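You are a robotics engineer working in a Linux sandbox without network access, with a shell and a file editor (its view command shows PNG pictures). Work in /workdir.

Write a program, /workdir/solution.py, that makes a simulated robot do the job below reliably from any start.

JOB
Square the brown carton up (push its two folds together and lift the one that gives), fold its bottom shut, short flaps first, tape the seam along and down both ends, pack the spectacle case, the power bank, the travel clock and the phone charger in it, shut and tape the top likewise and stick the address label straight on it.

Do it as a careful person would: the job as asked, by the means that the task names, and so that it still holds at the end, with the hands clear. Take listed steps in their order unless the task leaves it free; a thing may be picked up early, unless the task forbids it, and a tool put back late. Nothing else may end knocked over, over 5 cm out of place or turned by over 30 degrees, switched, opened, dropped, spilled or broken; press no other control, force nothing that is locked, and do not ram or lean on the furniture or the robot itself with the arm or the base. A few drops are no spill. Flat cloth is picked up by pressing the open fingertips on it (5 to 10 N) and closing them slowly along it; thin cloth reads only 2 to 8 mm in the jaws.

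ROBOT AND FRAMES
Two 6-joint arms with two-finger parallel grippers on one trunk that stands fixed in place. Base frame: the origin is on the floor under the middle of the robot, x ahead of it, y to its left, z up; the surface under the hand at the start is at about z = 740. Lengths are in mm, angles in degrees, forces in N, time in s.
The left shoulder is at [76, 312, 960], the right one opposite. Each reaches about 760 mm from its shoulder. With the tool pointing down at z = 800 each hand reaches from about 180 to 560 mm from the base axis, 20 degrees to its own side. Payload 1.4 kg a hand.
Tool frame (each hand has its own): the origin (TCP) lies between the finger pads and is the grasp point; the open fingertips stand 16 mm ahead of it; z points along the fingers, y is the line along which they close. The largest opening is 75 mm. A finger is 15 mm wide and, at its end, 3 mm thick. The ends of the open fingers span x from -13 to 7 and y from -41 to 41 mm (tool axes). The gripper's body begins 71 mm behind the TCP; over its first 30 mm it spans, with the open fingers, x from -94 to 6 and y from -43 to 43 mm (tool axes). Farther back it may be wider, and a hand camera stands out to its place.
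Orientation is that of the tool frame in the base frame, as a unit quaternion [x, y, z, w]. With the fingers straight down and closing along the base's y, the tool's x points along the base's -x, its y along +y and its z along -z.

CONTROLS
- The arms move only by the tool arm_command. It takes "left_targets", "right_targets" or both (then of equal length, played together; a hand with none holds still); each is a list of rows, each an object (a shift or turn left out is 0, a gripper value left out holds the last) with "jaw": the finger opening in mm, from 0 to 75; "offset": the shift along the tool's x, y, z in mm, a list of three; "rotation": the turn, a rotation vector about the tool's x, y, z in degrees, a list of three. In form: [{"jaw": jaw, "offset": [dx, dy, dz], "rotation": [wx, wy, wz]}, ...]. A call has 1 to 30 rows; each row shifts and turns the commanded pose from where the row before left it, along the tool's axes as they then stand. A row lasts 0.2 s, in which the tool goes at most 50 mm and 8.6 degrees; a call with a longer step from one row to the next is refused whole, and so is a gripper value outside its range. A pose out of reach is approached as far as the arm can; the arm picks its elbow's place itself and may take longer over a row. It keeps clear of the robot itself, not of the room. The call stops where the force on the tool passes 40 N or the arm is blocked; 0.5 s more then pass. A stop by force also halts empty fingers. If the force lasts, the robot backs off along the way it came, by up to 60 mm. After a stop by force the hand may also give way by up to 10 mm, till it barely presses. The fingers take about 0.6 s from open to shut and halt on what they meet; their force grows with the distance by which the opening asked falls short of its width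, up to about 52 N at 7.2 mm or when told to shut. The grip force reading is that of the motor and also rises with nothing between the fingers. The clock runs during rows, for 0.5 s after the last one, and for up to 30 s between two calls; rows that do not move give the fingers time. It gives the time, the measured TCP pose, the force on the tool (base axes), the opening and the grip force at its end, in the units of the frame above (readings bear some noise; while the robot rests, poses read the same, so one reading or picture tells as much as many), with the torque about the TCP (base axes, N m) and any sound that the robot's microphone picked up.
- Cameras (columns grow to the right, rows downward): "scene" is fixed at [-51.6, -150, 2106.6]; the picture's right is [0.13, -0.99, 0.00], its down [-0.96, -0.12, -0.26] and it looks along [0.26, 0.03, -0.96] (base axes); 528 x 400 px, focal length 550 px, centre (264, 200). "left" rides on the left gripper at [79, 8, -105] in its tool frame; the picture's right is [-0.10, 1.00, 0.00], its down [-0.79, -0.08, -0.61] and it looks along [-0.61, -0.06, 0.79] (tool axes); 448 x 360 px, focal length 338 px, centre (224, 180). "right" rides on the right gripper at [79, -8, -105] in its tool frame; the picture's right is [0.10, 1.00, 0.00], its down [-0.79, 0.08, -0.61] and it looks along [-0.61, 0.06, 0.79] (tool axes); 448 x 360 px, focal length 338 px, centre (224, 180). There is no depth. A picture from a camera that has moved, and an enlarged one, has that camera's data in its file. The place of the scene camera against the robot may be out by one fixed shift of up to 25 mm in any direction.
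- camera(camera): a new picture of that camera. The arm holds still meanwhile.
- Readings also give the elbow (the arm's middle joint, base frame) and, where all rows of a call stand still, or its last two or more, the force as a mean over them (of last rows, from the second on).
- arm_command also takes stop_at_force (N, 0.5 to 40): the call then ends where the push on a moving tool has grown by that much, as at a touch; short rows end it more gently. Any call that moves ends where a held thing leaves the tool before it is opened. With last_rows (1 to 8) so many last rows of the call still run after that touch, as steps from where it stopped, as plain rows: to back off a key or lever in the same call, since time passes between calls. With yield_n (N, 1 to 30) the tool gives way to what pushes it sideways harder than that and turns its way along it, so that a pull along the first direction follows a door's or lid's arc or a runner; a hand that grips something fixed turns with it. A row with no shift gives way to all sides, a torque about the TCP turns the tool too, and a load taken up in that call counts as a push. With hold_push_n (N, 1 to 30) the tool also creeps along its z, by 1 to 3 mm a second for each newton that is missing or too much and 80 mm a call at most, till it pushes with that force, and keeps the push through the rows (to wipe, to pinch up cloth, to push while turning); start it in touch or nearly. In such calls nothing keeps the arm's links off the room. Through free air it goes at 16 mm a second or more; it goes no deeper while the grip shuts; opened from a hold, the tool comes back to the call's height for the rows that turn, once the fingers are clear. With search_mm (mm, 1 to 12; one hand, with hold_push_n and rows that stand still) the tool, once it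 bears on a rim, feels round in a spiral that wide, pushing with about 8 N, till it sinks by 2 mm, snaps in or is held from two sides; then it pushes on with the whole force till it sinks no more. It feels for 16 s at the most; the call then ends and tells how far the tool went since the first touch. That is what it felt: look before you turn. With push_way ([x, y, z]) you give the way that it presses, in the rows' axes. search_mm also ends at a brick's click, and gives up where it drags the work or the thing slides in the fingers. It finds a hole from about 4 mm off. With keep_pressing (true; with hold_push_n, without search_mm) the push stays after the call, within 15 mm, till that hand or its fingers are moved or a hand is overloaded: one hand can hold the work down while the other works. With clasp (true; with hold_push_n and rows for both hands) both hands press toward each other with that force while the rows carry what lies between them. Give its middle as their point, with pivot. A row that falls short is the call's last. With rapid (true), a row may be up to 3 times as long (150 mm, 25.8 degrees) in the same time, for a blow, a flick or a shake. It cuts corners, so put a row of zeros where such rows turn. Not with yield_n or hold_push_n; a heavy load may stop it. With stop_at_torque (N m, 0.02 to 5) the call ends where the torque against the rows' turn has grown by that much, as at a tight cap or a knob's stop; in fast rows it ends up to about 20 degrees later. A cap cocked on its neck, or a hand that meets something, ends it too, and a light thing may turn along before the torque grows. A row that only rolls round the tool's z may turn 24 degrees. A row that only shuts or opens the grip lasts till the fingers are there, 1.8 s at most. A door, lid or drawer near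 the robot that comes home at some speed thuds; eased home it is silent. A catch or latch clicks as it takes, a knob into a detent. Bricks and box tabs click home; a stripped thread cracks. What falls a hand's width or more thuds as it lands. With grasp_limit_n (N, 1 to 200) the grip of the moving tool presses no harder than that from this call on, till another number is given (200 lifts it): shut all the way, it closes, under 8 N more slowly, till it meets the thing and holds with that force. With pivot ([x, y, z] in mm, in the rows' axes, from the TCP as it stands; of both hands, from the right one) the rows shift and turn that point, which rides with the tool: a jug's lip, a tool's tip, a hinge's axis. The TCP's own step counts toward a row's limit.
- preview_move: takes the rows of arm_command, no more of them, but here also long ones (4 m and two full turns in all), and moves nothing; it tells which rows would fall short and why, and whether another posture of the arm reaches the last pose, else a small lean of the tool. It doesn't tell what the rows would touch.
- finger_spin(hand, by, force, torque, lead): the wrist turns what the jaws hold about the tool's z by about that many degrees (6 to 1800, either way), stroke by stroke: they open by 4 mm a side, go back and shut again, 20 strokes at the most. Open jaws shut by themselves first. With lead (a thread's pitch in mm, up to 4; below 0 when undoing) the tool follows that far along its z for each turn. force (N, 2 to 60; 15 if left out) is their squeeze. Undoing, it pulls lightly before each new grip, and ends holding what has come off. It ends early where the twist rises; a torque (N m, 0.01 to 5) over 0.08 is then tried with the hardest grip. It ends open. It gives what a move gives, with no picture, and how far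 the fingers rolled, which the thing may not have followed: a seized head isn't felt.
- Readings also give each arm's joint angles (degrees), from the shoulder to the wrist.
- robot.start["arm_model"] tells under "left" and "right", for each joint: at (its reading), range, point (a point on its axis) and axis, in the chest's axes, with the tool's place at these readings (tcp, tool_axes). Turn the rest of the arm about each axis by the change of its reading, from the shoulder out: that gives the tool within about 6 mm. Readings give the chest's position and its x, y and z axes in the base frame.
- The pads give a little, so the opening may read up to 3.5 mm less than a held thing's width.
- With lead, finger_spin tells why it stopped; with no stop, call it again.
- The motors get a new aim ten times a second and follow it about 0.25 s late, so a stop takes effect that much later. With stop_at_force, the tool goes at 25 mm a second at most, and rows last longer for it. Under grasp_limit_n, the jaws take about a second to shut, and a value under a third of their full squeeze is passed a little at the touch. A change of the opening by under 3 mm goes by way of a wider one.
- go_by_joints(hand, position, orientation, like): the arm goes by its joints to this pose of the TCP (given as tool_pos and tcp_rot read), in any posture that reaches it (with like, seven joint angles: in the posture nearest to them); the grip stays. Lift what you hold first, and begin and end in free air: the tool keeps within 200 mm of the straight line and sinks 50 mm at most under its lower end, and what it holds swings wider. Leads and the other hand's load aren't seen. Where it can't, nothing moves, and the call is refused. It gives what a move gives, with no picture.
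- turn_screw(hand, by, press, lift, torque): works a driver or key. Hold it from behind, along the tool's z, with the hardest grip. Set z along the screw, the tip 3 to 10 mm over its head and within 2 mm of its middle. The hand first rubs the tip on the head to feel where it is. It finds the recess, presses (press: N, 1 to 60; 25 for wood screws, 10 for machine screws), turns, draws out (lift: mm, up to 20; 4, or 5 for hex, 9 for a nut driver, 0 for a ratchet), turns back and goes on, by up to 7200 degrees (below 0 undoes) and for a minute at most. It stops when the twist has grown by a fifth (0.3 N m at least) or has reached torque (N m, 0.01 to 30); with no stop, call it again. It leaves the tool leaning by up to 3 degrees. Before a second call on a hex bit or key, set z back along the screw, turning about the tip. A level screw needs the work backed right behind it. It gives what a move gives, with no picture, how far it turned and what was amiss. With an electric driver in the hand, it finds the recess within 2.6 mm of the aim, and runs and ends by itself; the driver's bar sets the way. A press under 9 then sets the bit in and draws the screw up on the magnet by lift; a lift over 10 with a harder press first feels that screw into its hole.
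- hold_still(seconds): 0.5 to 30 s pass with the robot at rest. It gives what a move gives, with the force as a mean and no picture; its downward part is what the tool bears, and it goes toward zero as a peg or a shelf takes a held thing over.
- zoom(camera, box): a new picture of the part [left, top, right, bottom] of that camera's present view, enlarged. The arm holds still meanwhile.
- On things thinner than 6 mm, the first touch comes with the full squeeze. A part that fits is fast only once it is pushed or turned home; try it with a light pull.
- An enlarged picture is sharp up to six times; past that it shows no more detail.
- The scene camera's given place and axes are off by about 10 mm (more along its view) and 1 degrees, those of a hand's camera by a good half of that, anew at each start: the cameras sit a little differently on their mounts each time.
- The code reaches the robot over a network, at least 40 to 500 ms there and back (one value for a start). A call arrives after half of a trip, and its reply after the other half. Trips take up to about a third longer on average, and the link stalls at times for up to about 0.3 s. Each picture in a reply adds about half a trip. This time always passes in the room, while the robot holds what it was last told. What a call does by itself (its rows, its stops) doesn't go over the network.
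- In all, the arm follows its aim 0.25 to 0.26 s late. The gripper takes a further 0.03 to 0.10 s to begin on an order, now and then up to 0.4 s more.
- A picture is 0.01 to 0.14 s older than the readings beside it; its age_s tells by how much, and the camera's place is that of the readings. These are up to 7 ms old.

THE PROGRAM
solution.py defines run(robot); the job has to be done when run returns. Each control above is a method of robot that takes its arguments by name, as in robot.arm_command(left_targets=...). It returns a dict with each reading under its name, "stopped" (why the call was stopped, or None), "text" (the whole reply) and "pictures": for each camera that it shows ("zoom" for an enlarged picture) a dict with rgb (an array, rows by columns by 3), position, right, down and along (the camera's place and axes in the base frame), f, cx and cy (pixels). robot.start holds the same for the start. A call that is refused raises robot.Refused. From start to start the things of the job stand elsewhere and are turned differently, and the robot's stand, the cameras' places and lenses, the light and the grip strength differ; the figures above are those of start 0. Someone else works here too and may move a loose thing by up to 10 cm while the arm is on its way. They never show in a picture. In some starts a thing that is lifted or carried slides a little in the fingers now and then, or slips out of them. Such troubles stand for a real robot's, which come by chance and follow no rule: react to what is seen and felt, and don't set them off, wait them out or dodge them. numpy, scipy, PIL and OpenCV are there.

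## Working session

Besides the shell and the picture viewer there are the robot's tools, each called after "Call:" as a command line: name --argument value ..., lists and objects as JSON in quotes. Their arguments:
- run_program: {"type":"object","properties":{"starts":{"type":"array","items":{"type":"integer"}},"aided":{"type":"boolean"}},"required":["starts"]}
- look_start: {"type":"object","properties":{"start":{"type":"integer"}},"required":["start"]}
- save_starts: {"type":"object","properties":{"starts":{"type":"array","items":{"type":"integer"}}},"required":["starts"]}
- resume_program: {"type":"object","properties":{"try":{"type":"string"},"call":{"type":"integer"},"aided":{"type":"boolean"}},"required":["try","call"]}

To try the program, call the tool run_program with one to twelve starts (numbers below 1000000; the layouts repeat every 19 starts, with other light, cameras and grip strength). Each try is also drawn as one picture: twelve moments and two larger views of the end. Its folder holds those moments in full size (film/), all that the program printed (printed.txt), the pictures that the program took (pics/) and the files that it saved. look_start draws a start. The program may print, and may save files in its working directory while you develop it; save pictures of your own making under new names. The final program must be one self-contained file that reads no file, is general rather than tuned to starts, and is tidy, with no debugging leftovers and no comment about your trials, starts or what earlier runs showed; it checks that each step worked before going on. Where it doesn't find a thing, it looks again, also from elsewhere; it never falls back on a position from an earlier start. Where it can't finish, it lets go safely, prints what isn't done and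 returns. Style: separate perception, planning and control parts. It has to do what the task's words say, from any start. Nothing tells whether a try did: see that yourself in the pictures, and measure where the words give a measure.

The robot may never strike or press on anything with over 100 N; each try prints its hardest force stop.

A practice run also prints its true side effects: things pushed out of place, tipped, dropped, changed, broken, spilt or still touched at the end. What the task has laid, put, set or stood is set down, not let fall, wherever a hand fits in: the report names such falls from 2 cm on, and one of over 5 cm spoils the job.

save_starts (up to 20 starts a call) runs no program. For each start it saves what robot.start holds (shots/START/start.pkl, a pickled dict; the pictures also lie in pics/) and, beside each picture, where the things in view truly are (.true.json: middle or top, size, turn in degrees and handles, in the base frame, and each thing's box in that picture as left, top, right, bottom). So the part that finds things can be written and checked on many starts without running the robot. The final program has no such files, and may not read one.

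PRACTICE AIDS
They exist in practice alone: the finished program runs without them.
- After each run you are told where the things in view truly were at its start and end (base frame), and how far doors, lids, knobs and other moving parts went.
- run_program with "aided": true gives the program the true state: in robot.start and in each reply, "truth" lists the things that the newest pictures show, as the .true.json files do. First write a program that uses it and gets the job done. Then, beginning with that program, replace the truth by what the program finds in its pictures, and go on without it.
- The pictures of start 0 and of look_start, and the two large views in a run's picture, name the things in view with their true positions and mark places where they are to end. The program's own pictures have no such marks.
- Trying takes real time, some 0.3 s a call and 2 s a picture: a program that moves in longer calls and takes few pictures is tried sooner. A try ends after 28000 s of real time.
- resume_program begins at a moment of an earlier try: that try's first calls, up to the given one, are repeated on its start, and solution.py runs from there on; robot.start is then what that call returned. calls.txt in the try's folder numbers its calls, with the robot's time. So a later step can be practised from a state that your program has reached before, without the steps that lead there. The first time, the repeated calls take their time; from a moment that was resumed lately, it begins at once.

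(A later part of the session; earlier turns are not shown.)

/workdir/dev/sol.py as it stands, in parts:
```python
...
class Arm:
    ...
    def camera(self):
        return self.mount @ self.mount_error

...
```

```bash
cd /workdir && cat src/60_control.py && sed -n '/^class Packing/,/^class Labelling/p' src/55_movements.py
```

```text
# ======================================================================================================
# CONTROL
# ======================================================================================================

ROW_TIME, ROW_SHIFT, ROW_TURN, ROWS_PER_CALL = 0.2, 48.0, 8.3, 30
FAST, BRISK, SLOW, CREEP = 190.0, 100.0, 40.0, 20.0     # mm a second
MAX_LEAD = 88.0     # the robot takes an arm for blocked if its command lies much farther from the tool


class Hand(Arm):
    """An arm under control. Its joints are soft, so a force is exerted by commanding beyond the true pose."""

    def __init__(self, name, side):
        super().__init__(name, side)
        self.aim = None
        self.goal = np.zeros(6)         # the joint angles of the aim
        self.lag = np.zeros(6)          # the part of the command that overcomes friction
        self.trim = np.zeros(6)         # the part that takes out a remaining error
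        self.jaw = OPEN
        self.in_step = False            # whether the robot's commanded pose is known exactly

    def start_afresh(self):
        self.effort = np.zeros(6)
        self.aim, self.goal, self.jaw = Aim(self.pose), self.joints, None
        self.lag, self.trim, self.in_step = np.zeros(6), np.zeros(6), False

    def command_for(self, aim):
        """Takes up the next aim and returns the joint angles to ask for."""
        goal = self.solve(aim.pose)
        self.lag = np.clip(self.lag + 2 * (goal - self.goal), -FRICTION, FRICTION)
        self.trim = self.trim * np.exp(-np.abs(goal - self.goal).max() / 15)
        self.aim, self.goal = aim, goal
        self.effort = self.effort_for(goal, aim.force, aim.at)
        self.effort *= MAX_LEAD / max(apart(aim.pose, self.tool(goal + self.effort / STIFFNESS))[0], MAX_LEAD)
        self.effort[0] += 0.3 * self.lag[0]     # the first joint bears no weight, so its drag takes up its play
        command = self.commands_for(goal, self.effort)
        short = goal - self.solve(self.pose_in(self.posture(command - self.effort / STIFFNESS)))
        short *= np.clip(self.margin(goal), 0, 8) / max(np.abs(short).max(), 8)
        return np.clip(command + short + self.lag + self.trim, JOINT_RANGE[0] + 1, JOINT_RANGE[1] - 1)

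    def correct(self, joints=slice(None)):
        """Changes the trim so that the next command takes out what the joints fall short of their goal."""
        error = np.zeros(6)
        error[joints] = (self.goal - self.joints)[joints]
        wrong = np.abs(error) > 0.12
        lag = np.where(wrong, np.sign(error) * FRICTION, self.lag)
        self.trim = np.clip(self.trim + wrong * error - 0.25 * (lag - self.lag), -3, 3)
        self.lag = lag

    def error(self):
        """From where the working point is meant to be to where it is."""
        return place(self.pose, self.aim.at) - place(self.aim.pose, self.aim.at)

    def here(self):
        """An aim at the pose that the tool has got to, with no force."""
        return Aim(self.pose, at=self.aim.at)


class Driver:
    """Turns aims into the robot's rows and keeps the hands up to date with its replies."""

    def __init__(self, robot):
        self.robot = robot
        self.hands = self.left, self.right = Hand('left', 1), Hand('right', -1)
        self.sounds = []
        self._take(robot.start)
        for hand in self.hands:
            hand.start_afresh()
            hand.command, hand.mount = hand.read, hand.mount_in(robot.start['pictures'][hand.name])

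    def _take(self, reply):
        for hand in self.hands:
            hand.read = np.delete(np.array(reply[f'{hand.name}_joint angles'], float), 2)
            hand.width = reply[f'{hand.name}_width']
        for line in reply['text'].splitlines():
            if line.startswith('heard:'):
                self.sounds += line[len('heard:'):].replace(',', ' ').split()

    def views(self, hands, swung=True):
        """After a swing, the cameras stand where the readings say only a second into the next call."""
        if swung:
            self.play({hand: [hand.aim] for hand in hands}, rest=3)
        return [View(self.robot.camera(camera=hand.name)['pictures'][hand.name], hand, self.hands[hand is self.left])
                for hand in hands]

    def wait(self, seconds):
        self._take(self.robot.hold_still(seconds=seconds))

    def get_in_step(self, hand):
        """Makes the robot's commanded pose known again, with the hand in free air."""
        pose = link_frames(hand.side, hand.command)[-1]
        try:
            reply = self.robot.go_by_joints(hand=hand.name, position=pose[:3, 3].tolist(),
                                            orientation=Rotation.from_matrix(pose[:3, :3]).as_quat().tolist(),
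                                            like=np.insert(hand.command, 2, 0).tolist())
        except self.robot.Refused:
            return
        self._take(reply)
        hand.in_step = not reply['stopped']

    def _rows(self, tracks):
        """For each row of the call, each hand's command and the row that leads to it."""
        commands = {hand: hand.command for hand in tracks}
        for aims in zip(*tracks.values()):
            ends = {hand: hand.command_for(aim) for hand, aim in zip(tracks, aims)}
            for count in range(1, 100):
                ways = {hand: np.linspace(commands[hand], ends[hand], count + 1) for hand in tracks}
                poses = {hand: link_frames(hand.side, ways[hand])[-1] for hand in tracks}
                steps = {hand: inv(poses[hand][:-1]) @ poses[hand][1:] for hand in tracks}
                if all(norm(step[:3, 3]) < ROW_SHIFT and norm(spin_of(step)) < ROW_TURN
                       for own in steps.values() for step in own):
                    break
            for number in range(count):
                rows = {}
                for hand, aim in zip(tracks, aims):
                    step = steps[hand][number]
                    row = {'offset': step[:3, 3].tolist(), 'rotation': spin_of(step).tolist()}
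                    if aim.jaw is not None and aim.jaw != hand.jaw:
                        row['jaw'] = hand.jaw = float(aim.jaw)
                    rows[hand] = ways[hand][number + 1], row
                yield rows
            commands = ends

    def play(self, tracks, rest=0):
        """Runs lists of aims, one aim a row, for one hand or both. A row that falls short ends the robot's call."""
        rows = list(self._rows({hand: aims + aims[-1:] * rest for hand, aims in tracks.items()}))
        missed = 0.0
        while rows:
            batch = rows[:ROWS_PER_CALL]
            reply = self.robot.arm_command(**{f'{hand.name}_targets': [row[hand][1] for row in batch]
                                              for hand in tracks})
            self._take(reply)
            short = re.search(r'(\w+) hand out of reach.*?\(row (\d+):.*?short by ([\d.]+) mm and ([\d.]+)', reply['text'])
            done = int(short[2]) if short else len(batch)
            missed += float(short[3]) + float(short[4]) + 1 if short else 0
            dbg(*leads(tracks, batch, reply))
            for hand in tracks:
                command, row = batch[done - 1][hand]
                if missed > 20 and short[1] == hand.name:
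                    before = batch[done - 2][hand][0] if done > 1 else hand.command
                    command = command + (before - command) * min(float(short[3]) / (norm(row['offset']) + 0.1), 1)
                hand.command = hand.read if reply['stopped'] else command
                hand.in_step &= not short
            if reply['stopped'] or missed > 20:
                for hand in self.hands:
                    hand.start_afresh()
                raise Setback(reply['stopped']) if reply['stopped'] else FellShort('an arm fell short of its way')
            rows = rows[done:]

    def move(self, paths, speed=SLOW, rest=0):
        """Goes straight from aim to aim. Each hand is given one aim or a list; both go in step."""
        paths = {hand: aims if isinstance(aims, list) else [aims] for hand, aims in paths.items()}
        tracks = {hand: [hand.aim] for hand in paths}
        for aims in zip(*paths.values()):
            legs = [(tracks[hand][-1], aim) for hand, aim in zip(paths, aims)]
            length = max(max(norm(place(a.pose, b.at) - place(b.pose, b.at)), 2.5 * apart(a.pose, b.pose)[1],
                             3 * norm(vec(*a.force) - b.force)) for a, b in legs)
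            count = int(length / (speed * ROW_TIME)) + 1
            for hand, (a, b) in zip(paths, legs):
                tracks[hand] += [a.towards(b, (number + 1) / count) for number in range(count)]
        self.play({hand: track[1:] for hand, track in tracks.items()}, rest)

    def swing(self, routes, jaw=None, speed=FAST, rest=0):
        """Goes by the joints through lists of postures."""
        tracks = {hand: [] for hand in routes}
        starts = {hand: hand.goal for hand in routes}
        for goals in zip(*routes.values()):
            length = 0.0
            for hand, goal in zip(routes, goals):
                poses = hand.tool(np.linspace(starts[hand], goal, 9))
                length = max(length, 8 * np.max([apart(a, b) for a, b in zip(poses, poses[1:])] * vec(1, 5.8)))
            count = int(length / (speed * ROW_TIME)) + 1
            for hand, goal in zip(routes, goals):
                tracks[hand] += [Aim(pose, None if hand.load else jaw)
                                 for pose in hand.tool(np.linspace(starts[hand], goal, count + 1)[1:])]
                starts[hand] = goal
        self.play(tracks, rest)

    def settle(self, *hands, tolerance=1.2):
        """In free air, corrects the hands till their working points are where they are meant to be."""
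        for _ in range(3):
            astray = [hand for hand in hands if norm(hand.error()) > tolerance]
            if not astray:
                return
            for hand in astray:
                hand.correct()
            self.play({hand: [hand.aim] for hand in astray})

    def grip(self, hand, opening):
        """Opens or shuts the fingers and returns the opening that they reach."""
        hand.jaw, hand.aim = float(opening), replace(hand.aim, jaw=None)
        self._take(self.robot.arm_command(**{f'{hand.name}_targets': [{'jaw': hand.jaw}]}))
        return hand.width


class Packing:
    """The right hand's way into the open carton with an item. The slots are clear of the short flaps' swing."""

    FLOOR = 2 * CARD + 0.6
    SLOTS = {'spectacle case': Slot((27, 0, 0), 7, roll=10), 'power bank': Slot((-19, -43, 0), -28, -6),
             'travel clock': Slot((-19, 41, 0), 15, 12), 'phone charger': Slot((-18, -4, 24), 3)}

    def __init__(self, carton, item, yaw):
        slot = self.SLOTS[item.name]
        self.grip, self.yaw = item_grip(item, 0, slot.tilt, 0, slot.offset), yaw
        self.frame = on_table(carton.x, carton.y, carton.yaw) @ shift(z=self.FLOOR)
        self.pose = self.frame @ shift(*slot.place) @ rz(yaw - 90)
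        self.held = self.pose @ shift(z=0.4 * item.size[1] * sin(slot.roll)) @ rx(slot.roll)
        self.inward = along(self.frame, -14 * np.sign(slot.place[0]), 8 - slot.tilt)
        self.heights = vec(LONG_WALL + FLAP + 18, 75, 48) - slot.place[2]

    def aim(self, up, off_the_walls=False):
        return Aim(self.held @ self.grip, at=(0, 0, 0)).moved(up * UP + off_the_walls * self.inward)

    def way_in(self):
        return [self.aim(up, off) for up, off in zip(self.heights, (True, True, False))]

    def making_room(self):
        """The shut fingers' way to slide the spectacle case up to the far wall, where the open hand does not fit."""
        return [tip_aim(self.frame, (x, -3, z), ry(-7) @ rz(self.yaw - 90) @ DOWN, 0)
                for x, z in ((10, 56), (-14, 52), (-14, 17), (20, 17), (8, 20), (8, 70))]


class Labelling:
```

```bash
cd /workdir && dev/s 112 143 470 500 220; cat src/30_things.py | sed -n 1,80p
```

```text
470 arm r[293,90,801] w74 
471 arm r[293,92,764] w74 
# 471 grasp [-1.2 1.3 -0.1]
# 472 spot travel clock 1.1 324,69/-136 err -0.3,3.1/-0.6
473 arm r[292,90,762] w53 
474 arm r[293,89,832] w53 
475 arm r[289,85,964] w53 
476 arm r[379,-66,978] w53 
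477 arm r[390,-103,974] w53 
478 arm r[375,-97,824] w53 
479 arm r[377,-100,824] w53 
480 arm r[379,-97,826] w53 
481 arm r[376,-96,774] w53 
# 481 placed [-2. 1.5 2.7] clock 374,-86,762 y-175 t2 
482 arm r[376,-95,774] w59 
483 arm r[376,-95,774] w60 
484 arm r[367,-102,815] w60 
485 arm r[384,-110,960] w60 
# 485 out clock 380,-97,943 y-175 t2 
486 arm l[283,75,1097] w74 r[280,-293,1099] w75 !! the right forearm leant on something, up to 5 N | heard: thud, thud
487 arm l[282,74,1097] w74 r[280,-294,1099] w75 
# 489 carton 0.45 364,-238/2.0 c90.7 f[0 0 0 0] err [108.9 15.2 1.9] | 
490 arm l[244,64,1162] w74 r[274,-281,1113] w75 
491 arm l[244,64,1162] w74 r[274,-281,1112] w75 
# 493 carton 0.47 363,-384/-17.5 c90.7 f[0 0 0 0] err [ 111.5 -104.3 1.9] | 
494 arm l[364,-23,1055] w74 r[290,-242,1040] w75 
495 arm l[389,-45,1006] w74 r[335,-286,1046] w75 
496 arm l[389,-45,1006] w74 r[335,-286,1046] w75 
# 498 carton 0.49 100,-124/-112.0 c90.7 f[0 0 0 0] err [-106.4 61.9 1.9] | 
# 498 SETBACK the carton is not as it should be | <lambda>:2812 pack:2705 see_carton:2008
499 arm l[387,-47,1005] w74 r[334,-288,1043] w75 
500 arm l[300,47,1085] w74 r[271,-302,1064] w75 
# ======================================================================================================
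# MODELS OF THE THINGS
# ======================================================================================================

def rounded_block(length, width, low, high, radius, bevel=0.0, centre=(0, 0)):
    """The corners of a block with rounded upright edges and a bevelled top and bottom."""
    angles = np.arange(0, 360, 22.5) + 11.25
    rim = np.column_stack([cos(angles), sin(angles)])
    core = np.sign(rim) * (vec(length, width) / 2 - radius) + centre
    layers = {(low, bevel), (low + bevel, 0), (high - bevel, 0), (high, bevel)}
    return np.vstack([np.column_stack([core + (radius - inset) * 1.01 * rim, np.full(len(rim), z)])
                      for z, inset in layers])


class Thing:
    """A rigid thing on the table. Its frame is on the table top, with x along its length."""

    WEIGHT, MASS_CENTRE = 1.0, (0, 0, 0)
    SET_IN = ()         # the colours that must be seen round it
    SIDES = (1, -1)     # of the arms that may take it

    def __init__(self, name, colours, parts, symmetry=180):
        self.name, self.colours, self.parts, self.symmetry = name, colours, parts, symmetry
        self.pose = None
        self.low, self.high = np.vstack(parts).min(axis=0), np.vstack(parts).max(axis=0)
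        self.size = self.high - self.low
        self.width = self.size[1]                   # where it is gripped
        self.jaw = min(self.width + 20, OPEN)       # the opening for that

    def spheres(self):
        radius = self.size[2] / 2
        x, y = self.size[:2] / 2 - radius
        return np.array([(a, b, radius, radius) for a in np.linspace(-x, x, int(x / 15) + 2) for b in (-y, y)])

    def load(self, grip):
        spheres = self.spheres()
        return Load(np.column_stack([place(inv(grip), spheres[:, :3]), spheres[:, 3]]), self.WEIGHT,
                    tuple(place(inv(grip), self.MASS_CENTRE)), self, grip)

    def solids(self, pose=None):
        return [place(self.pose if pose is None else pose, part) for part in self.parts]

    def boxes(self, pose=None):
        return [Box((self.pose if pose is None else pose) @ shift(*(part.min(axis=0) + part.max(axis=0)) / 2),
                    np.ptp(part, axis=0) / 2) for part in self.parts]


def on_table(x, y, yaw=0.0):
    return shift(x, y, TABLE) @ rz(yaw)


def goods():
    """The things to pack, in the order in which they go in."""
    return [Thing('spectacle case', ('wine',), [rounded_block(135, 52, 0, 34, 18, 7)]),
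            Thing('power bank', ('blue',), [rounded_block(92, 52, 0, 23, 6, 2)]),
            Thing('travel clock', ('green',), [rounded_block(54, 54, 0, 26, 8, 2)], 90),
            Thing('phone charger', ('white', 'grey'), [rounded_block(48, 42, 0, 28, 5, 2)])]


class Feeder(Thing):
    """The label feeder, known by the white label that lies on it. Its frame is under the middle of the label."""

    LABEL = vec(114, 76, 75)    # the label's length and width, and its height over the table
    BERTH = 8.0                 # further room to leave round the label, which sticks to what brushes it
    SET_IN, SIDES = ('black',), (1,)

    def __init__(self):
        super().__init__('address label', ('white', 'grey'), self.label_at(self.LABEL[2]).parts)

    @classmethod
    def label_at(cls, height):
        """The label by itself, lying flat at a height over the table."""
        return Thing('label', ('white', 'grey'), [rounded_block(*cls.LABEL[:2], height - 0.5, height, 2)])

    def boxes(self, pose=None):
        pose = self.pose if pose is None else pose
        return [Box(pose @ shift(26, 0, 37), vec(60, 60, 38)),
                Box(pose @ shift(z=self.LABEL[2]), self.LABEL * (0.5, 0.5, 0) + self.BERTH)]
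```

```bash
cd /workdir && grep -n "WIDTH\b.*=\|LONG_WALL.*=" src/30_things.py src/10_geometry.py src/20_robot.py | head -5; sed -n '/^def item_grip/,/^def pushing_out/p' src/55_movements.py; sed -n '/^Slot\|^class Slot/,+6p' src/55_movements.py; ls runs | tail -40; cat dev/s
```

```text
src/30_things.py:109:LENGTH, WIDTH, CARD = 220.0, 150.0, 3.4         # inside the carton, and the thickness of its card
src/30_things.py:110:LONG_WALL, SHORT_WALL, FLAP, TUBE = 101.0, 93.0, 75.0, 252.0
def item_grip(item, quarters, tilt=0.0, roll=0.0, offset=0.0):
    """The tool's pose in an item's frame for a grip across it, with the fingertips just clear of the table."""
    return rz(90 * quarters) @ shift(offset, 0, 21.5 + item.size[2] / 10 + 0.45 * abs(roll)) @ rx(roll) @ ry(tilt) @ DOWN


def pushing_out(item, heading, lean, tilt, turned):
class Slot:
    """An item's place in the carton, and how the hand has to grip it and lean to fit in with it."""
    place: tuple
    offset: float
    tilt: float = 0.0
    roll: float = 0.0

108_start69
108_start70
108_start71
108_start72
108_start75
109_start100
109_start101
109_start102
109_start103
109_start104
109_start105
109_start106
109_start107
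109_start108
109_start109
109_start110
109_start111
110_start108
110_start112
110_start113
110_start114
110_start115
110_start116
110_start117
110_start118
110_start126
110_start127
110_start129
110_start136
111_start112
112_start131
112_start133
112_start135
112_start140
112_start141
112_start142
112_start143
112_start144
112_start145
112_start155
#!/bin/bash
# s RUN START from to [width] : log segment without truth columns
/workdir/dev/seg $1 $2 $3 $4 600 | sed -E 's/\b[bflr][bt]?[fw]:-?[0-9]+\??//g; s/\bc-?[0-9]+,-?[0-9]+,[0-9]+ y-?[0-9]+ t[0-9]+\??//; s/  */ /g' | cut -c1-${5:-170}
```

```bash
cd /workdir && for s in $(ls -d runs/112_* | sed 's/.*start//'); do echo "== $s"; dev/s 112 $s 0 2000 100 | grep -A5 "placed" | grep -v "^--" | awk '/placed/{printf "\n%s ", $0; next} /arm/{printf " | %s %s", $3, $4}'; echo; done
```

```text
== 131

# 376 placed [1. 1.8 6.5] e case 434,-140,774 y-178 t13  | r[431,-144,783] w59 | r[428,-146,833] w59 | r[411,-145,842] w0 | r[410,-138,980] w0
# 435 placed [-3.3 -1.7 2.9] r bank 389,-193,760 y1 t2  | r[386,-155,771] w59 | r[388,-155,824] w59 | r[396,-137,971] w59 | l[339,41,1092] w74
# 479 placed [0. 1.6 6.3] clock 389,-110,763 y-2 t4   | r[385,-116,777] w60 | r[382,-119,826] w61 | r[393,-126,973] w61 | l[305,50,1109] w74
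# 529 placed [-1.7 -0. 0.9] harger 382,-168,786 y177 t2  | r[380,-154,794] w49 | r[379,-154,824] w49 | r[389,-144,974] w49 | l[315,32,1088] w75
== 133

# 384 placed [-1.7 0. 4.8] e case 414,-124,771 y-175 t11  | r[413,-128,775] w58 | r[414,-129,827] w58 | r[394,-126,837] w0 | r[394,-120,973] w0
# 423 placed [-1.5 -1.4 8.6] r bank 372,-169,762 y-175 t3  | r[372,-140,774] w58 | r[371,-141,824] w58 | r[380,-124,970] w58 | l[275,99,1118] w75
# 466 placed [-3.1 0.5 5.9] clock 361,-79,761 y-176 t1   | r[365,-95,774] w61 | r[364,-96,823] w61 | r[378,-105,968] w61 | l[276,68,1116] w74
# 514 placed [-1.1 0.8 1.1] harger 364,-135,785 y-175 t1  | r[364,-129,794] w49 | r[362,-129,824] w49 | r[375,-121,969] w49 | l[270,51,1097] w75
== 135

# 352 placed [0.6 0.2 3.7] e case 414,-123,771 y-175 t12  | r[413,-125,776] w58 | r[410,-127,828] w58 | r[393,-125,837] w0 | r[395,-120,974] w0
# 397 placed [-1.8 0.6 4.8] r bank 371,-170,760 y-175 t2  | r[368,-136,774] w58 | r[368,-137,824] w58 | r[380,-125,970] w58 | l[270,86,1086] w75
# 439 placed [-0.7 -0.1 2.6] clock 360,-83,761 y-176 t1   | r[359,-95,771] w60 | r[358,-97,821] w60 | r[373,-106,970] w60 | l[290,63,1102] w74
# 484 placed [-1.7 1.6 2.6] harger 360,-140,785 y-177 t1  | r[357,-130,792] w49 | r[358,-130,821] w49 | r[372,-123,969] w49 | l[274,54,1097] w75
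== 140

# 340 placed [0.5 0.4 6.5] e case 415,-116,770 y-173 t12  | r[414,-125,778] w58 | r[412,-127,825] w58 | r[394,-124,834] w0 | r[396,-118,971] w0
# 394 placed [-1.1 -0.4 3.4] r bank 373,-163,759 y-175 t1  | r[370,-139,770] w58 | r[372,-139,820] w58 | r[382,-121,964] w58 | l[248,58,1105] w75
# 439 placed [-0. 0.7 3.9] clock 366,-82,761 y94 t1   | r[366,-96,770] w61 | r[367,-99,818] w61 | r[379,-101,962] w61 | l[282,66,1094] w74
# 479 placed [-1.3 1.4 4.7] harger 369,-121,785 y3 t1  | r[369,-131,796] w49 | r[368,-134,819] w49 | r[380,-120,964] w49 | l[272,58,1092] w75
== 141

# 389 placed [ 0.2 -1.6 5.5] e case 416,-125,770 y6 t11  | r[421,-131,779] w58 | r[417,-132,829] w58 | r[398,-128,839] w0 | r[400,-124,975] w0
== 142

# 334 placed [1.2 0.1 4.6] e case 417,-111,772 y7 t13  | r[420,-121,777] w58 | r[420,-123,825] w58 | r[401,-119,836] w0 | r[400,-114,972] w0
# 392 placed [ 0.7 -1.8 1.9] r bank 380,-167,760 y7 t2  | r[379,-136,767] w59 | r[379,-137,820] w59 | r[387,-120,966] w59 | l[264,80,1100] w75
# 432 placed [1.6 4.5 8.7] clock 371,-73,764 y-84 t6   | r[374,-87,775] w61 | r[372,-92,819] w61 | r[384,-100,967] w61 | l[296,91,1074] w73
# 476 placed [-0.7 -0.7 1.8] harger 374,-133,784 y-174 t3  | r[376,-128,792] w49 | r[375,-130,818] w49 | r[386,-118,968] w49 | l[291,82,1089] w75
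== 143

# 394 placed [ 0.2 -1.4 3.5] e case 424,-127,770 y4 t12  | r[428,-131,780] w58 | r[426,-132,831] w58 | r[407,-128,839] w0 | r[405,-123,978] w0
# 438 placed [-3.1 -2.1 2.8] r bank 383,-172,760 y6 t2  | r[383,-141,768] w58 | r[384,-141,822] w58 | r[390,-123,970] w58 | l[301,73,1081] w74
# 481 placed [-2. 1.5 2.7] clock 374,-86,762 y-175 t2   | r[376,-95,774] w59 | r[376,-95,774] w60 | r[367,-102,815] w60 | r[384,-110,960] w60
# 689 placed [-3.2 -0.7 12.6] harger 241,-262,795 y-177 t1  | r[246,-266,801] w49 | r[246,-266,822] w49 | r[255,-252,970] w49 | l[170,-59,1112] w75
== 144

# 356 placed [-1. -0.5 3.7] e case 416,-122,769 y2 t11  | r[414,-128,775] w58 | r[415,-128,822] w58 | r[395,-123,831] w0 | r[395,-118,967] w0
# 404 placed [-2.1 -0.2 4.8] r bank 372,-166,760 y-178 t1  | r[370,-136,771] w58 | r[370,-137,817] w58 | r[379,-119,963] w58 | l[278,82,1105] w74
# 449 placed [0.3 1.4 4.3] clock 368,-77,761 y-89 t1   | r[367,-92,771] w61 | r[366,-94,817] w61 | r[377,-98,962] w61 | l[296,114,1094] w74
# 537 placed [-0. 0.3 3.9] harger 368,-132,785 y-178 t1  | r[366,-127,794] w49 | r[365,-128,817] w49 | r[373,-114,963] w49 | l[302,79,1095] w75
== 145

# 343 placed [ 0.1 -0.5 3.8] e case 444,-120,770 y1 t12  | r[443,-121,782] w58 | r[439,-122,831] w58 | r[420,-116,839] w0 | r[419,-112,976] w0
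# 387 placed [-4.3 -1.5 5.1] r bank 398,-165,760 y1 t1  | r[399,-129,774] w58 | r[396,-129,822] w58 | r[404,-111,969] w58 | l[319,73,1104] w75
# 439 placed [-1.5 0.2 6.5] clock 395,-77,761 y-179 t3   | r[391,-87,774] w60 | r[391,-89,824] w60 | r[402,-93,971] w60 | l[311,78,1090] w73
# 487 placed [ 0. -0.4 4.2] harger 394,-131,786 y-179 t2  | r[392,-120,795] w49 | r[391,-120,823] w49 | r[398,-108,970] w49 | l[319,109,1090] w75
== 155

# 433 placed [ 1.1 -0.1 4.3] e case 445,-124,770 y3 t11  | r[448,-129,773] w58 | r[446,-131,823] w58 | r[427,-124,833] w0 | r[429,-119,970] w0
# 477 placed [-0.2 -0.5 5.1] r bank 403,-162,760 y4 t1  | r[405,-138,767] w58 | r[403,-138,816] w58 | r[412,-119,961] w58 | l[304,82,1065] w75
# 522 placed [0.4 1.4 9.8] clock 401,-78,767 y4 t1   | r[404,-94,776] w61 | r[403,-97,819] w61 | r[415,-102,968] w61 | l[308,67,1078] w74
# 584 placed [ 1.3 -1.4 1.4] harger 406,-139,784 y-177 t1  | r[408,-132,789] w49 | r[407,-133,818] w49 | r[418,-122,966] w49 | l[322,75,1080] w75
```

```bash
cd /workdir && dev/seg 112 143 481 487 400; ls runs/112_start143 | head -40; sed -n '481,487p' runs/112_start143/calls.txt | cut -c1-400; grep -n "^48[1-6] " runs/112_start143/printed.txt | cut -c1-400; cat dev/harness.py | head -120
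```

```text
481 arm r[376,-96,774] w53 bbf:90 c472,-122,792 y-86 t90? fbf:90 lbf:90 rbf:90 
# 481 placed [-2.   1.5  2.7]  clock 374,-86,762 y-175 t2 c472,-122,792 y-86 t90?
482 arm r[376,-95,774] w59 bbf:90 c472,-122,792 y-86 t90? fbf:90 lbf:90 rbf:90 
483 arm r[376,-95,774] w60 bbf:90 c472,-122,792 y-86 t90? fbf:90 lbf:90 rbf:90 
484 arm r[367,-102,815] w60 bbf:90 c472,-122,792 y-86 t90? fbf:90 lbf:90 rbf:90 
485 arm r[384,-110,960] w60 bbf:90 c472,-122,792 y-86 t90? fbf:90 lbf:90 rbf:90 
# 485 out  clock 380,-97,943 y-175 t2 c472,-122,792 y-86 t90?
486 arm l[283,75,1097] w74 r[280,-293,1099] w75 bbf:90 c472,-122,792 y-86 t90? fbf:90 lbf:90 rbf:90? !! the right forearm leant on something, up to 5 N | heard: thud, thud
487 arm l[282,74,1097] w74 r[280,-294,1099] w75 bbf:90 c472,-122,792 y-86 t90? fbf:90 lbf:90 rbf:90? 
calls.txt
film
film.png
k_0079_spot.pkl
k_0079_survey.pkl
k_0084_spot.pkl
k_0087_spot.pkl
k_0099_spot.pkl
k_0106_spot.pkl
k_0119_spot.pkl
k_0128_spot.pkl
k_0141_carton.pkl
k_0145_carton.pkl
k_0149_carton.pkl
k_0173_carton.pkl
k_0177_carton.pkl
k_0190_carton.pkl
k_0204_carton.pkl
k_0208_carton.pkl
k_0225_carton.pkl
k_0229_carton.pkl
k_0249_carton.pkl
k_0253_carton.pkl
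k_0266_carton.pkl
k_0270_carton.pkl
k_0278_carton.pkl
k_0282_spot.pkl
k_0288_spot.pkl
k_0325_carton.pkl
k_0329_carton.pkl
k_0342_carton.pkl
k_0346_carton.pkl
k_0360_carton.pkl
k_0365_spot.pkl
k_0368_spot.pkl
k_0380_spot.pkl
k_0387_spot.pkl
k_0402_carton.pkl
k_0407_spot.pkl
k_0410_spot.pkl
481 1033.3 s arm_command
482 1034.3 s arm_command
483 1035.7 s arm_command
484 1038.4 s arm_command
485 1040.6 s arm_command
486 1047.2 s arm_command
487 1048.6 s arm_command

# ---- development harness (not part of the final file) ----
import os, pickle, time, sys, traceback, hashlib, json, io
np.set_printoptions(precision=1, suppress=True, linewidth=200)
cv2.setNumThreads(1)
CFG = __CFG__
class _H: n = 0; truth = {}; log = None; last = None; t0 = time.time(); k = 0
def _f(a): return '%.1f' % a if isinstance(a, (float, np.floating)) else '{' + ' '.join(f'{k}={_f(v)}' for k, v in a.items()) + '}' if isinstance(a, dict) else str(a)
def leads(tracks, batch, reply):
    m = re.search(r'in row (\d+)', reply['stopped'] or ''); row = batch[int(m[1]) - 1 if m else -1]; o = []
    for h in tracks:
        d = apart(h.tool(row[h][0]), h.tool(h.read))
        if d[0] > 95 or m: o += ['lead', h.name[0], '%.0f/%.0f' % d, np.round(row[h][0] - h.read).astype(int)]
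    return o
def dbg(*a, echo=False):
    if not a: return
    print('#', _H.n, *map(_f, a), file=_H.log, flush=True)
    if echo: print('<%d>' % _H.n, end=' ')
class _P(pickle.Pickler):
    def persistent_id(s, o):
        if isinstance(o, _Spy): return '@robot'
        if callable(o) and 'patch.<locals>' in getattr(o, '__qualname__', ''): return '@robot'
        if isinstance(o, type) and globals().get(o.__name__) is o and o.__module__ == __name__: return o.__name__
class _U(pickle.Unpickler):
    def persistent_load(s, k): return getattr(_H, 'spy', None) if k == '@robot' else globals()[k]
def _dump(o, f):
    with open(f, 'wb') as g: _P(g).dump(o)
def _load(f): return _U(open(f, 'rb')).load()
def keep(name, data):
    _H.k += 1; _dump((data, _H.truth), f'k_{_H.n:04d}_{name}.pkl')
def _key(r): return hashlib.md5(repr([round(r['clock'], 0) * 0, r['left_joint angles'], r['right_joint angles']]).encode()).hexdigest()[:12]
def T(name): return _H.truth.get(name)
def tr(*names):
    o = []
    for k, t in _H.truth.items():
        if 'now' in t and abs(t['now']) > 2.5 and not names: o.append(''.join(w[0] for w in k.split()) + ':%.0f' % t['now'] + '?' * (t['n'] < _H.n))
        if k in names or (k == 'brown carton' and not names): o.append('%s %d,%d,%d y%d t%d' % (k[-6:], *t['centre'], t['yaw'], t['tilt']) + '?' * (t['n'] < _H.n))
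    return ' '.join(sorted(o))
def vs_truth(th, pose):
    t = T(th.name) or T('red ' + th.name)
    if pose is None: return 'none'
    p = place(pose, (-141.5, 51, 0) if 'gun' in th.name else (0, 0, 0))[:2]; o = '%.0f,%.0f/%.0f' % (*p, heading(pose))
    return o + (' err %.1f,%.1f/%.1f' % (*(p - t['centre'][:2]), wrap(heading(pose) - t['yaw'] - 90 * ('gun' not in th.name), th.symmetry)) if t else '')
def carton_vs_truth(c):
    o = '%.0f,%.0f/%.1f c%.1f f%s' % (c.x, c.y, c.yaw, c.corner, np.round(c.flaps).astype(int)); t = T('brown carton')
    if not t: return o
    e = min((c.wall(k)[0][:3, 3] - t['centre'] for k in (0, 1)), key=norm)
    return o + ' err %s | %s' % (e, tr())
class _Spy:
    def __init__(s, r): s._r = r; s.start = r.start; s.Refused = r.Refused; s._see(r.start)
    def _see(s, r):
        for t in r.get('truth') or []: _H.truth[t['name'].replace('brown carton ', '')] = dict(t, n=_H.n)
        if 'left_tool_pos' in r: _H.last = r
    def __getattr__(s, name):
        def call(**kw):
            try: r = getattr(s._r, name)(**kw)
            except s.Refused as e: dbg('REFUSED', name, e); raise
            _H.n += 1; s._see(r)
            ex = ' | '.join(l for l in r['text'].split('\n') if not l.startswith(('left_', 'right_', 'chest', 'clock', 'left joints', 'right joints', 'stops so far')))
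            if name not in ('camera', 'zoom', 'preview_move'): print(_H.n, name[:3], ' '.join(f"{h[0]}{np.round(r[h+'_tool_pos']).astype(int).tolist()} w{r[h+'_width']:.0f}".replace(', ', ',') for h in ('left', 'right') if h + '_targets' in kw or kw.get('hand') == h), tr(), '!! ' + ex if ex else '', file=_H.log, flush=True)
            return r
        return call
def run(robot):
    _H.log = open('log.txt', 'w'); _H.spy = spy = _Spy(robot); first = 0
    if robot.start['clock'] > 0:
        f = CFG.get('state') or f'/workdir/states/{_key(robot.start)}.pkl'
        job, first, _H.n, _H.truth = _load(f); spy._see(robot.start); job.driver._take(robot.start); first = CFG.get('first', first)
    else: job = Job(spy)
    if 'patch' in globals(): patch(job)
    for k, (name, step) in list(enumerate(job.steps()))[first:CFG.get('stop')]:
        dbg('STEP', k, name)
        try: job.attempt(step, CFG.get('tries', 6))
        except Exception as e:
            dbg(traceback.format_exc()); print('FAIL', k, name, _H.n, repr(e)[:200]); break
        job.driver.wait(0.5)
        _dump((job, k + 1, _H.n, _H.truth), f'/workdir/states/{_key(_H.last)}.pkl'); _dump((job, k + 1, _H.n, _H.truth), f'state_{k + 1}.pkl')
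        print(f'{k + 1}@{_H.n}', end=' '); dbg('DONE', k, 'clock', _H.last['clock'], 'real', time.time() - _H.t0, 'cpu', time.process_time())
    print('real', round(time.time() - _H.t0), 'cpu', round(time.process_time()))
def explain(P, paths, ignore=(), touching=(), alone=False):
    o = []; J = {}; W = {}
    for arm, aims in paths.items():
        J[arm] = q = arm.solve(np.array([a.pose for a in aims])); W[arm] = w = max(arm.width if a.jaw is None else a.jaw for a in aims)
        l = q + arm.effort_for(q, [a.force for a in aims], aims[0].at) / STIFFNESS
        for tag, z in (('', q), ('*', l)):
            m = np.minimum(z - arm.offsets - JOINT_RANGE[0], JOINT_RANGE[1] - z + arm.offsets); i, j = np.unravel_index(m.argmin(), m.shape)
            if m.min() < 5 and (not tag or np.abs(l - q)[i].max() > 1): o.append(f'{arm.name[0]}{i}{tag}J{j + 1}={z[i, j]:.0f}')
        for n in P.obstacles:
            if n in ignore or not P.obstacles[n]: continue
            g = P.room_gap(arm, l if n == 'robot' else q, w, set(P.obstacles) - {n}, touching)
            if g.min() < 7:
                c, r = arm.spheres(q[g.argmin()], w); s = np.abs(np.min([b.distance(c) - r for b in P.obstacles[n]], 0) - g.min()).argmin()
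                o.append(f'{arm.name[0]}{g.argmin()}s{s}:{n[-7:]}={g.min():.0f}')
    if not alone:
        a = next(iter(paths)); b = P.other(a); g = P.arm_gap(a, J[a], W[a], J.get(b), W.get(b))
        if g.min() < 8: o.append(f'arms{g.argmin()}={g.min():.0f}')
    C = {a: a.commands_for(J[a], a.effort_for(J[a], [m.force for m in paths[a]], paths[a][0].at)) for a in paths}
    for a in paths:
        c, r = a.spheres(C[a], W[a], as_read=True)
        for k, b in enumerate(ROBOT_BODY):
            g = b.distance(c[..., :-3, :]) - r[:-3]; i, j = np.unravel_index(g.argmin(), g.shape)
            if g.min() < 16: o.append(f'G{k}{a.name[0]}{i}s{j - len(r)}={g.min():.0f}')
    if len(C) == 2:
        g = sphere_gaps(*[x for a in C for x in a.spheres(C[a], W[a], as_read=True)])
        if g.min() < 12: o.append(f'Garms{g.argmin()}={g.min():.0f}')
    return ' '.join(o)
class _C(float): pass
_best = Planner.best
def _best2(P, paths_for, settings, penalty=None, **k):
    ch, c = _best(P, paths_for, settings, penalty, **k); c = _C(c); c.why = explain(P, paths_for(**ch), **k) + (' pen%.1f' % penalty(**ch) if penalty else ''); return ch, c
Planner.best = _best2
_f0 = _f
def _f(a): return '%.1f %s' % (a, a.why) if isinstance(a, _C) else _f0(a)
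def snap(job, name):
    job.driver.wait(0.5); _dump((job, 0, _H.n, _H.truth), f'/workdir/states/{name}.pkl'); print(name, '@', _H.n)
def zoom_at(job, camera, point, half, name):
    p = job.driver.robot.camera(camera=camera)['pictures'][camera]; d = np.array(point) - p['position']; z = d @ p['along']
    u, v, h = p['cx'] + p['f'] * (d @ p['right']) / z, p['cy'] + p['f'] * (d @ p['down']) / z, p['f'] * half / z
    H, W = np.shape(p['rgb'])[:2]; box = [int(max(u - h, 0)), int(max(v - .8 * h, 0)), int(min(u + h, W)), int(min(v + .8 * h, H))]
    cv2.imwrite(f'z_{name}.png', np.array(job.driver.robot.zoom(camera=camera, box=box)['pictures']['zoom']['rgb'], np.uint8)[..., ::-1])
_route = Planner.route
```

```bash
cd /workdir; sed -n '/^class Arm/,$p' src/20_robot.py | sed -n '/def spheres/,/def [a-z_]*(/p' ; grep -n -B2 -A14 "^def hand_spheres\|^HAND_\|^FINGER" src/20_robot.py | head -70
```

```text
    def spheres(self, joints, jaw=None, as_read=False):
        """Centres and radii of the spheres that fill the hand, its load, the wrist, forearm and upper arm."""
        frames = link_frames(self.side, joints)
        hand = np.vstack([hand_spheres(self.side, self.width if jaw is None else jaw), self.load.spheres])
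        parts = ((frames[6], hand), (frames[3], WRIST_SPHERES), (frames[2], FOREARM_SPHERES),
                 (frames[1], UPPER_ARM_SPHERES))
        centres = [own[:, :3] @ np.swapaxes(frame[..., :3, :3], -1, -2) + frame[..., None, :3, 3]
                   for frame, own in parts]
        return (np.concatenate(centres, axis=-2) + (0 if as_read else self.base[:3, 3]),
                np.concatenate([own[:, 3] for _, own in parts]))


104-
105-
106:def hand_spheres(side, jaw):
107-    """Spheres (x, y, z, radius) in the tool frame that fill the hand, from the fingertips back."""
108-    fingers = [(x, sign * (jaw / 2 + out), z, radius) for x, z, out, radius
109-               in ((2, 11, 1, 5), (-3, -2, 1, 9), (-6, -18, 2, 13), (-25, -28, 3, 13), (-8, -48, 7, 17),
110-                   (-42, -49, 6, 18), (-82, -52, 9, 17)) for sign in (-1, 1)]
111-    body = [(x, y, -69, 17) for x in (-78, -44, -10) for y in (-27, 0, 27)]
112-    wrist = [(-44, 0, -100, 31), (-44, 0, -130, 31), (-44, 0, -166, 38)]
113-    camera = [(0, 0, -115, 15), (35, 0, -115, 15), (79, 8 * side, -112, 26)]
114-    return np.array(fingers + body + wrist + camera, float)
115-
116-
117-UPPER_ARM_SPHERES = np.array([(0, 0, z, 40) for z in np.linspace(UPPER_ARM, 0, 7)])
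118-FOREARM_SPHERES = np.array([(x, -11, FOREARM_RISE + 9, radius) for x, radius
119-                            in zip(np.linspace(24, FOREARM, 7), (57, 48, 40, 35, 35, 40, 48))])
120-WRIST_SPHERES = np.array([(0, 5, 0, 41), (40, 0, 55, 33), (WRIST_LINK, 0, 62, 39)], float)
```

```bash
cd /workdir && for d in runs/1[01]*_start* runs/9*_start*; do [ -f $d/log.txt ] || continue; awk -v d=$d '/placed/{name=$0; n=0; s=""; on=1; next} on&&/ arm /{n++; s=s" "$4; if(n==3){on=0; split(name,a,"]"); print d, a[2] ~ /clock/ ? "clock" : a[2] ~ /bank/ ? "bank" : a[2] ~ /case/ ? "case":"chg", s}}' $d/log.txt; done | awk '{k=$2" "$3" "$4" "$5; c[k]++; last[k]=$1} END{for(k in c) print k, c[k], last[k]}' | sort
```

```text
bank w52 w52 w75 2 runs/101_start10
bank w58 w58 w58 30 runs/112_start155
bank w59 w59 w59 28 runs/112_start142
bank w62 w62 w62 1 runs/101_start10
case w58 w58 w0 56 runs/112_start155
case w59 w59 w0 4 runs/112_start131
chg w49 w49 w49 57 runs/112_start155
clock w53 w53 w75 1 runs/101_start10
clock w59 w59 w60 1 runs/105_start10
clock w59 w60 w60 1 runs/112_start143
clock w60 w60 w60 17 runs/112_start145
clock w60 w61 w61 11 runs/112_start131
clock w61 w61 w61 28 runs/112_start155
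```

```bash
cd /workdir && cp solution.py dev/sol_keep.py && cat > solution.py <<'EOF'
import numpy as np, cv2
def show(tag, r):
    t = {x['name']: x for x in r.get('truth') or []}
    print(tag, r['right_tool_pos'], r['right_width'], r['right_grip_force'], r['right_force'], [(k[-6:], np.round(v['centre']).tolist(), round(v['tilt'])) for k, v in t.items() if 'tilt' in v and k in ('spectacle case','travel clock','power bank','brown carton')])
def run(robot):
    show('start', robot.start)
    p = robot.camera(camera='right'); show('cam', p)
    cv2.imwrite('z_a.png', np.array(p['pictures']['right']['rgb'], np.uint8)[..., ::-1])
    for j in (61, 57.9):
        show(j, robot.arm_command(right_targets=[{'jaw': j}]))
    show('wait', robot.hold_still(seconds=1))
    p = robot.camera(camera='right'); show('cam', p)
    cv2.imwrite('z_b.png', np.array(p['pictures']['right']['rgb'], np.uint8)[..., ::-1])
    p = robot.zoom(camera='scene', box=[200, 120, 330, 230]); show('cam', p)
    cv2.imwrite('z_c.png', np.array(p['pictures']['zoom']['rgb'], np.uint8)[..., ::-1])
    for k in range(4):
        show('up', robot.arm_command(right_targets=[{'offset': [0, 0, -5]}] * 3))
        show('cam', robot.camera(camera='scene'))
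EOF
```

```text
(no output)
```

Call:
resume_program --try "112_start143" --call 481 --aided true

```text
start 143: the program crashed; ended at 1034 s after 1 calls; force stops 0; side effects: lost clock is still touched; picture: runs/113_start143/film.png
truly, at the start (base frame, mm): brown carton middle [300.0, -230.0, 742.0], turned -88.0 degrees; spectacle case middle [283.0, 146.0, 757.0], turned 116.0 degrees; brown carton inside top [255.0, -232.0, 818.0], turned -88.0 degrees; power bank middle [271.0, -17.0, 751.0], turned -13.0 degrees; travel clock middle [429.0, -52.0, 753.0], turned -176.0 degrees; phone charger middle [440.0, 164.0, 754.0], turned -82.0 degrees; address label middle [521.0, 60.0, 815.0], turned -94.0 degrees; brown carton left wall middle [298.0, -195.0, 748.0], turned to 2.0 degrees (shut 90.0, open 0.0); brown carton front bottom flap middle [211.0, -234.0, 742.0], turned to 0.0 degrees (shut 90.0, open 0.0); brown carton left bottom flap middle [213.0, -199.0, 748.0], turned to 0.0 degrees (shut 90.0, open 0.0); brown carton back wall middle [306.0, -380.0, 751.0], turned to 178.0 degrees (shut 90.0, open 0.0); brown carton left top flap middle [383.0, -192.0, 748.0], turned to 0.0 degrees (shut 90.0, open 0.0); brown carton front top flap middle [388.0, -227.0, 742.0], turned to 0.0 degrees (shut 90.0, open 0.0); brown carton back bottom flap middle [217.0, -384.0, 751.0], turned to 0.0 degrees (shut 90.0, open 0.0); brown carton back top flap middle [394.0, -376.0, 751.0], turned to 0.0 degrees (shut 90.0, open 0.0); brown carton right wall middle [307.0, -415.0, 744.0], turned to 2.0 degrees (shut 90.0, open 0.0)
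truly, at the end (base frame, mm): brown carton middle [472.0, -122.0, 792.0], turned -86.0 degrees; spectacle case middle [444.0, -124.0, 764.0], turned 4.0 degrees; brown carton inside top [395.0, -127.0, 748.0], turned -86.0 degrees; power bank middle [381.0, -173.0, 759.0], turned 6.0 degrees; travel clock middle [374.0, -86.0, 762.0], turned -175.0 degrees; phone charger middle [440.0, 164.0, 754.0], turned -82.0 degrees; address label middle [521.0, 60.0, 815.0], turned -94.0 degrees; brown carton back bottom flap middle [357.0, -132.0, 742.0], turned to 90.1 degrees (shut 90.0, open 0.0); brown carton left bottom flap middle [391.0, -55.0, 746.0], turned to 90.0 degrees (shut 90.0, open 0.0); brown carton front bottom flap middle [434.0, -124.0, 742.0], turned to 90.4 degrees (shut 90.0, open 0.0); brown carton back wall middle [319.0, -134.0, 792.0], turned to 90.9 degrees (shut 90.0, open 0.0); brown carton left wall middle [388.0, -17.0, 792.0], turned to 89.1 degrees (shut 90.0, open 0.0); brown carton right bottom flap middle [400.0, -202.0, 746.0], turned to 90.0 degrees (shut 90.0, open 0.0); brown carton back top flap middle [320.0, -134.0, 881.0], turned to 1.2 degrees (shut 90.0, open 0.0); brown carton left top flap middle [388.0, -17.0, 877.0], turned to -0.0 degrees (shut 90.0, open 0.0); brown carton right wall middle [403.0, -240.0, 792.0], turned to 89.1 degrees (shut 90.0, open 0.0)
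truly, parts that move: brown carton left wall turns from 90 (shut) to 0 (open) degrees: 2 at the start, 2 to 135.1 on the way, 89.1 at the end; brown carton front bottom flap turns from 90 (shut) to 0 (open) degrees: 0 at the start, -0.9 to 90.6 on the way, 90.4 at the end; brown carton left bottom flap turns from 90 (shut) to 0 (open) degrees: 0 at the start, 0 to 157 on the way, 90 at the end; brown carton back wall turns from 90 (shut) to 0 (open) degrees: 178 at the start, 45 to 178 on the way, 90.9 at the end; brown carton left top flap turns from 90 (shut) to 0 (open) degrees: 0 at the start, 0 to 0 on the way, -0 at the end; brown carton front top flap turns from 90 (shut) to 0 (open) degrees: 0 at the start, -1.2 to 3.8 on the way, -1.2 at the end; brown carton back bottom flap turns from 90 (shut) to 0 (open) degrees: 0 at the start, 0 to 90.5 on the way, 90.1 at the end; brown carton back top flap turns from 90 (shut) to 0 (open) degrees: 0 at the start, -2.1 to 2 on the way, 1.2 at the end
start [375.9, -95.4, 774.3] 53.2 55.4 [-0.4, 0.3, 3.7] [('carton', [472.0, -122.0, 792.0], 90), ('e case', [444.0, -124.0, 764.0], 0), ('r bank', [381.0, -173.0, 759.0], 0), (' clock', [374.0, -86.0, 762.0], 2)]
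Traceback (most recent call last):
  File "solution.py", line 7, in run
    p = robot.camera(camera='right'); show('cam', p)
                                      ~~~~^^^^^^^^^^
  File "solution.py", line 4, in show
    print(tag, r['right_tool_pos'], r['right_width'], r['right_grip_force'], r['right_force'], [(k[-6:], np.round(v['centre']).tolist(), round(v['tilt'])) for k, v in t.items() if 'tilt' in v and k in ('spectacle case','travel clock','power bank','brown carton')])
               ~^^^^^^^^^^^^^^^^^^
KeyError: 'right_tool_pos'
```

```bash
cd /workdir && sed -i "s/r\['right_tool_pos'\], r\['right_width'\], r\['right_grip_force'\], r\['right_force'\]/*[r.get('right_'+k,'') for k in ('tool_pos','width','grip_force','force')]/" solution.py
```

```text
(no output)
```

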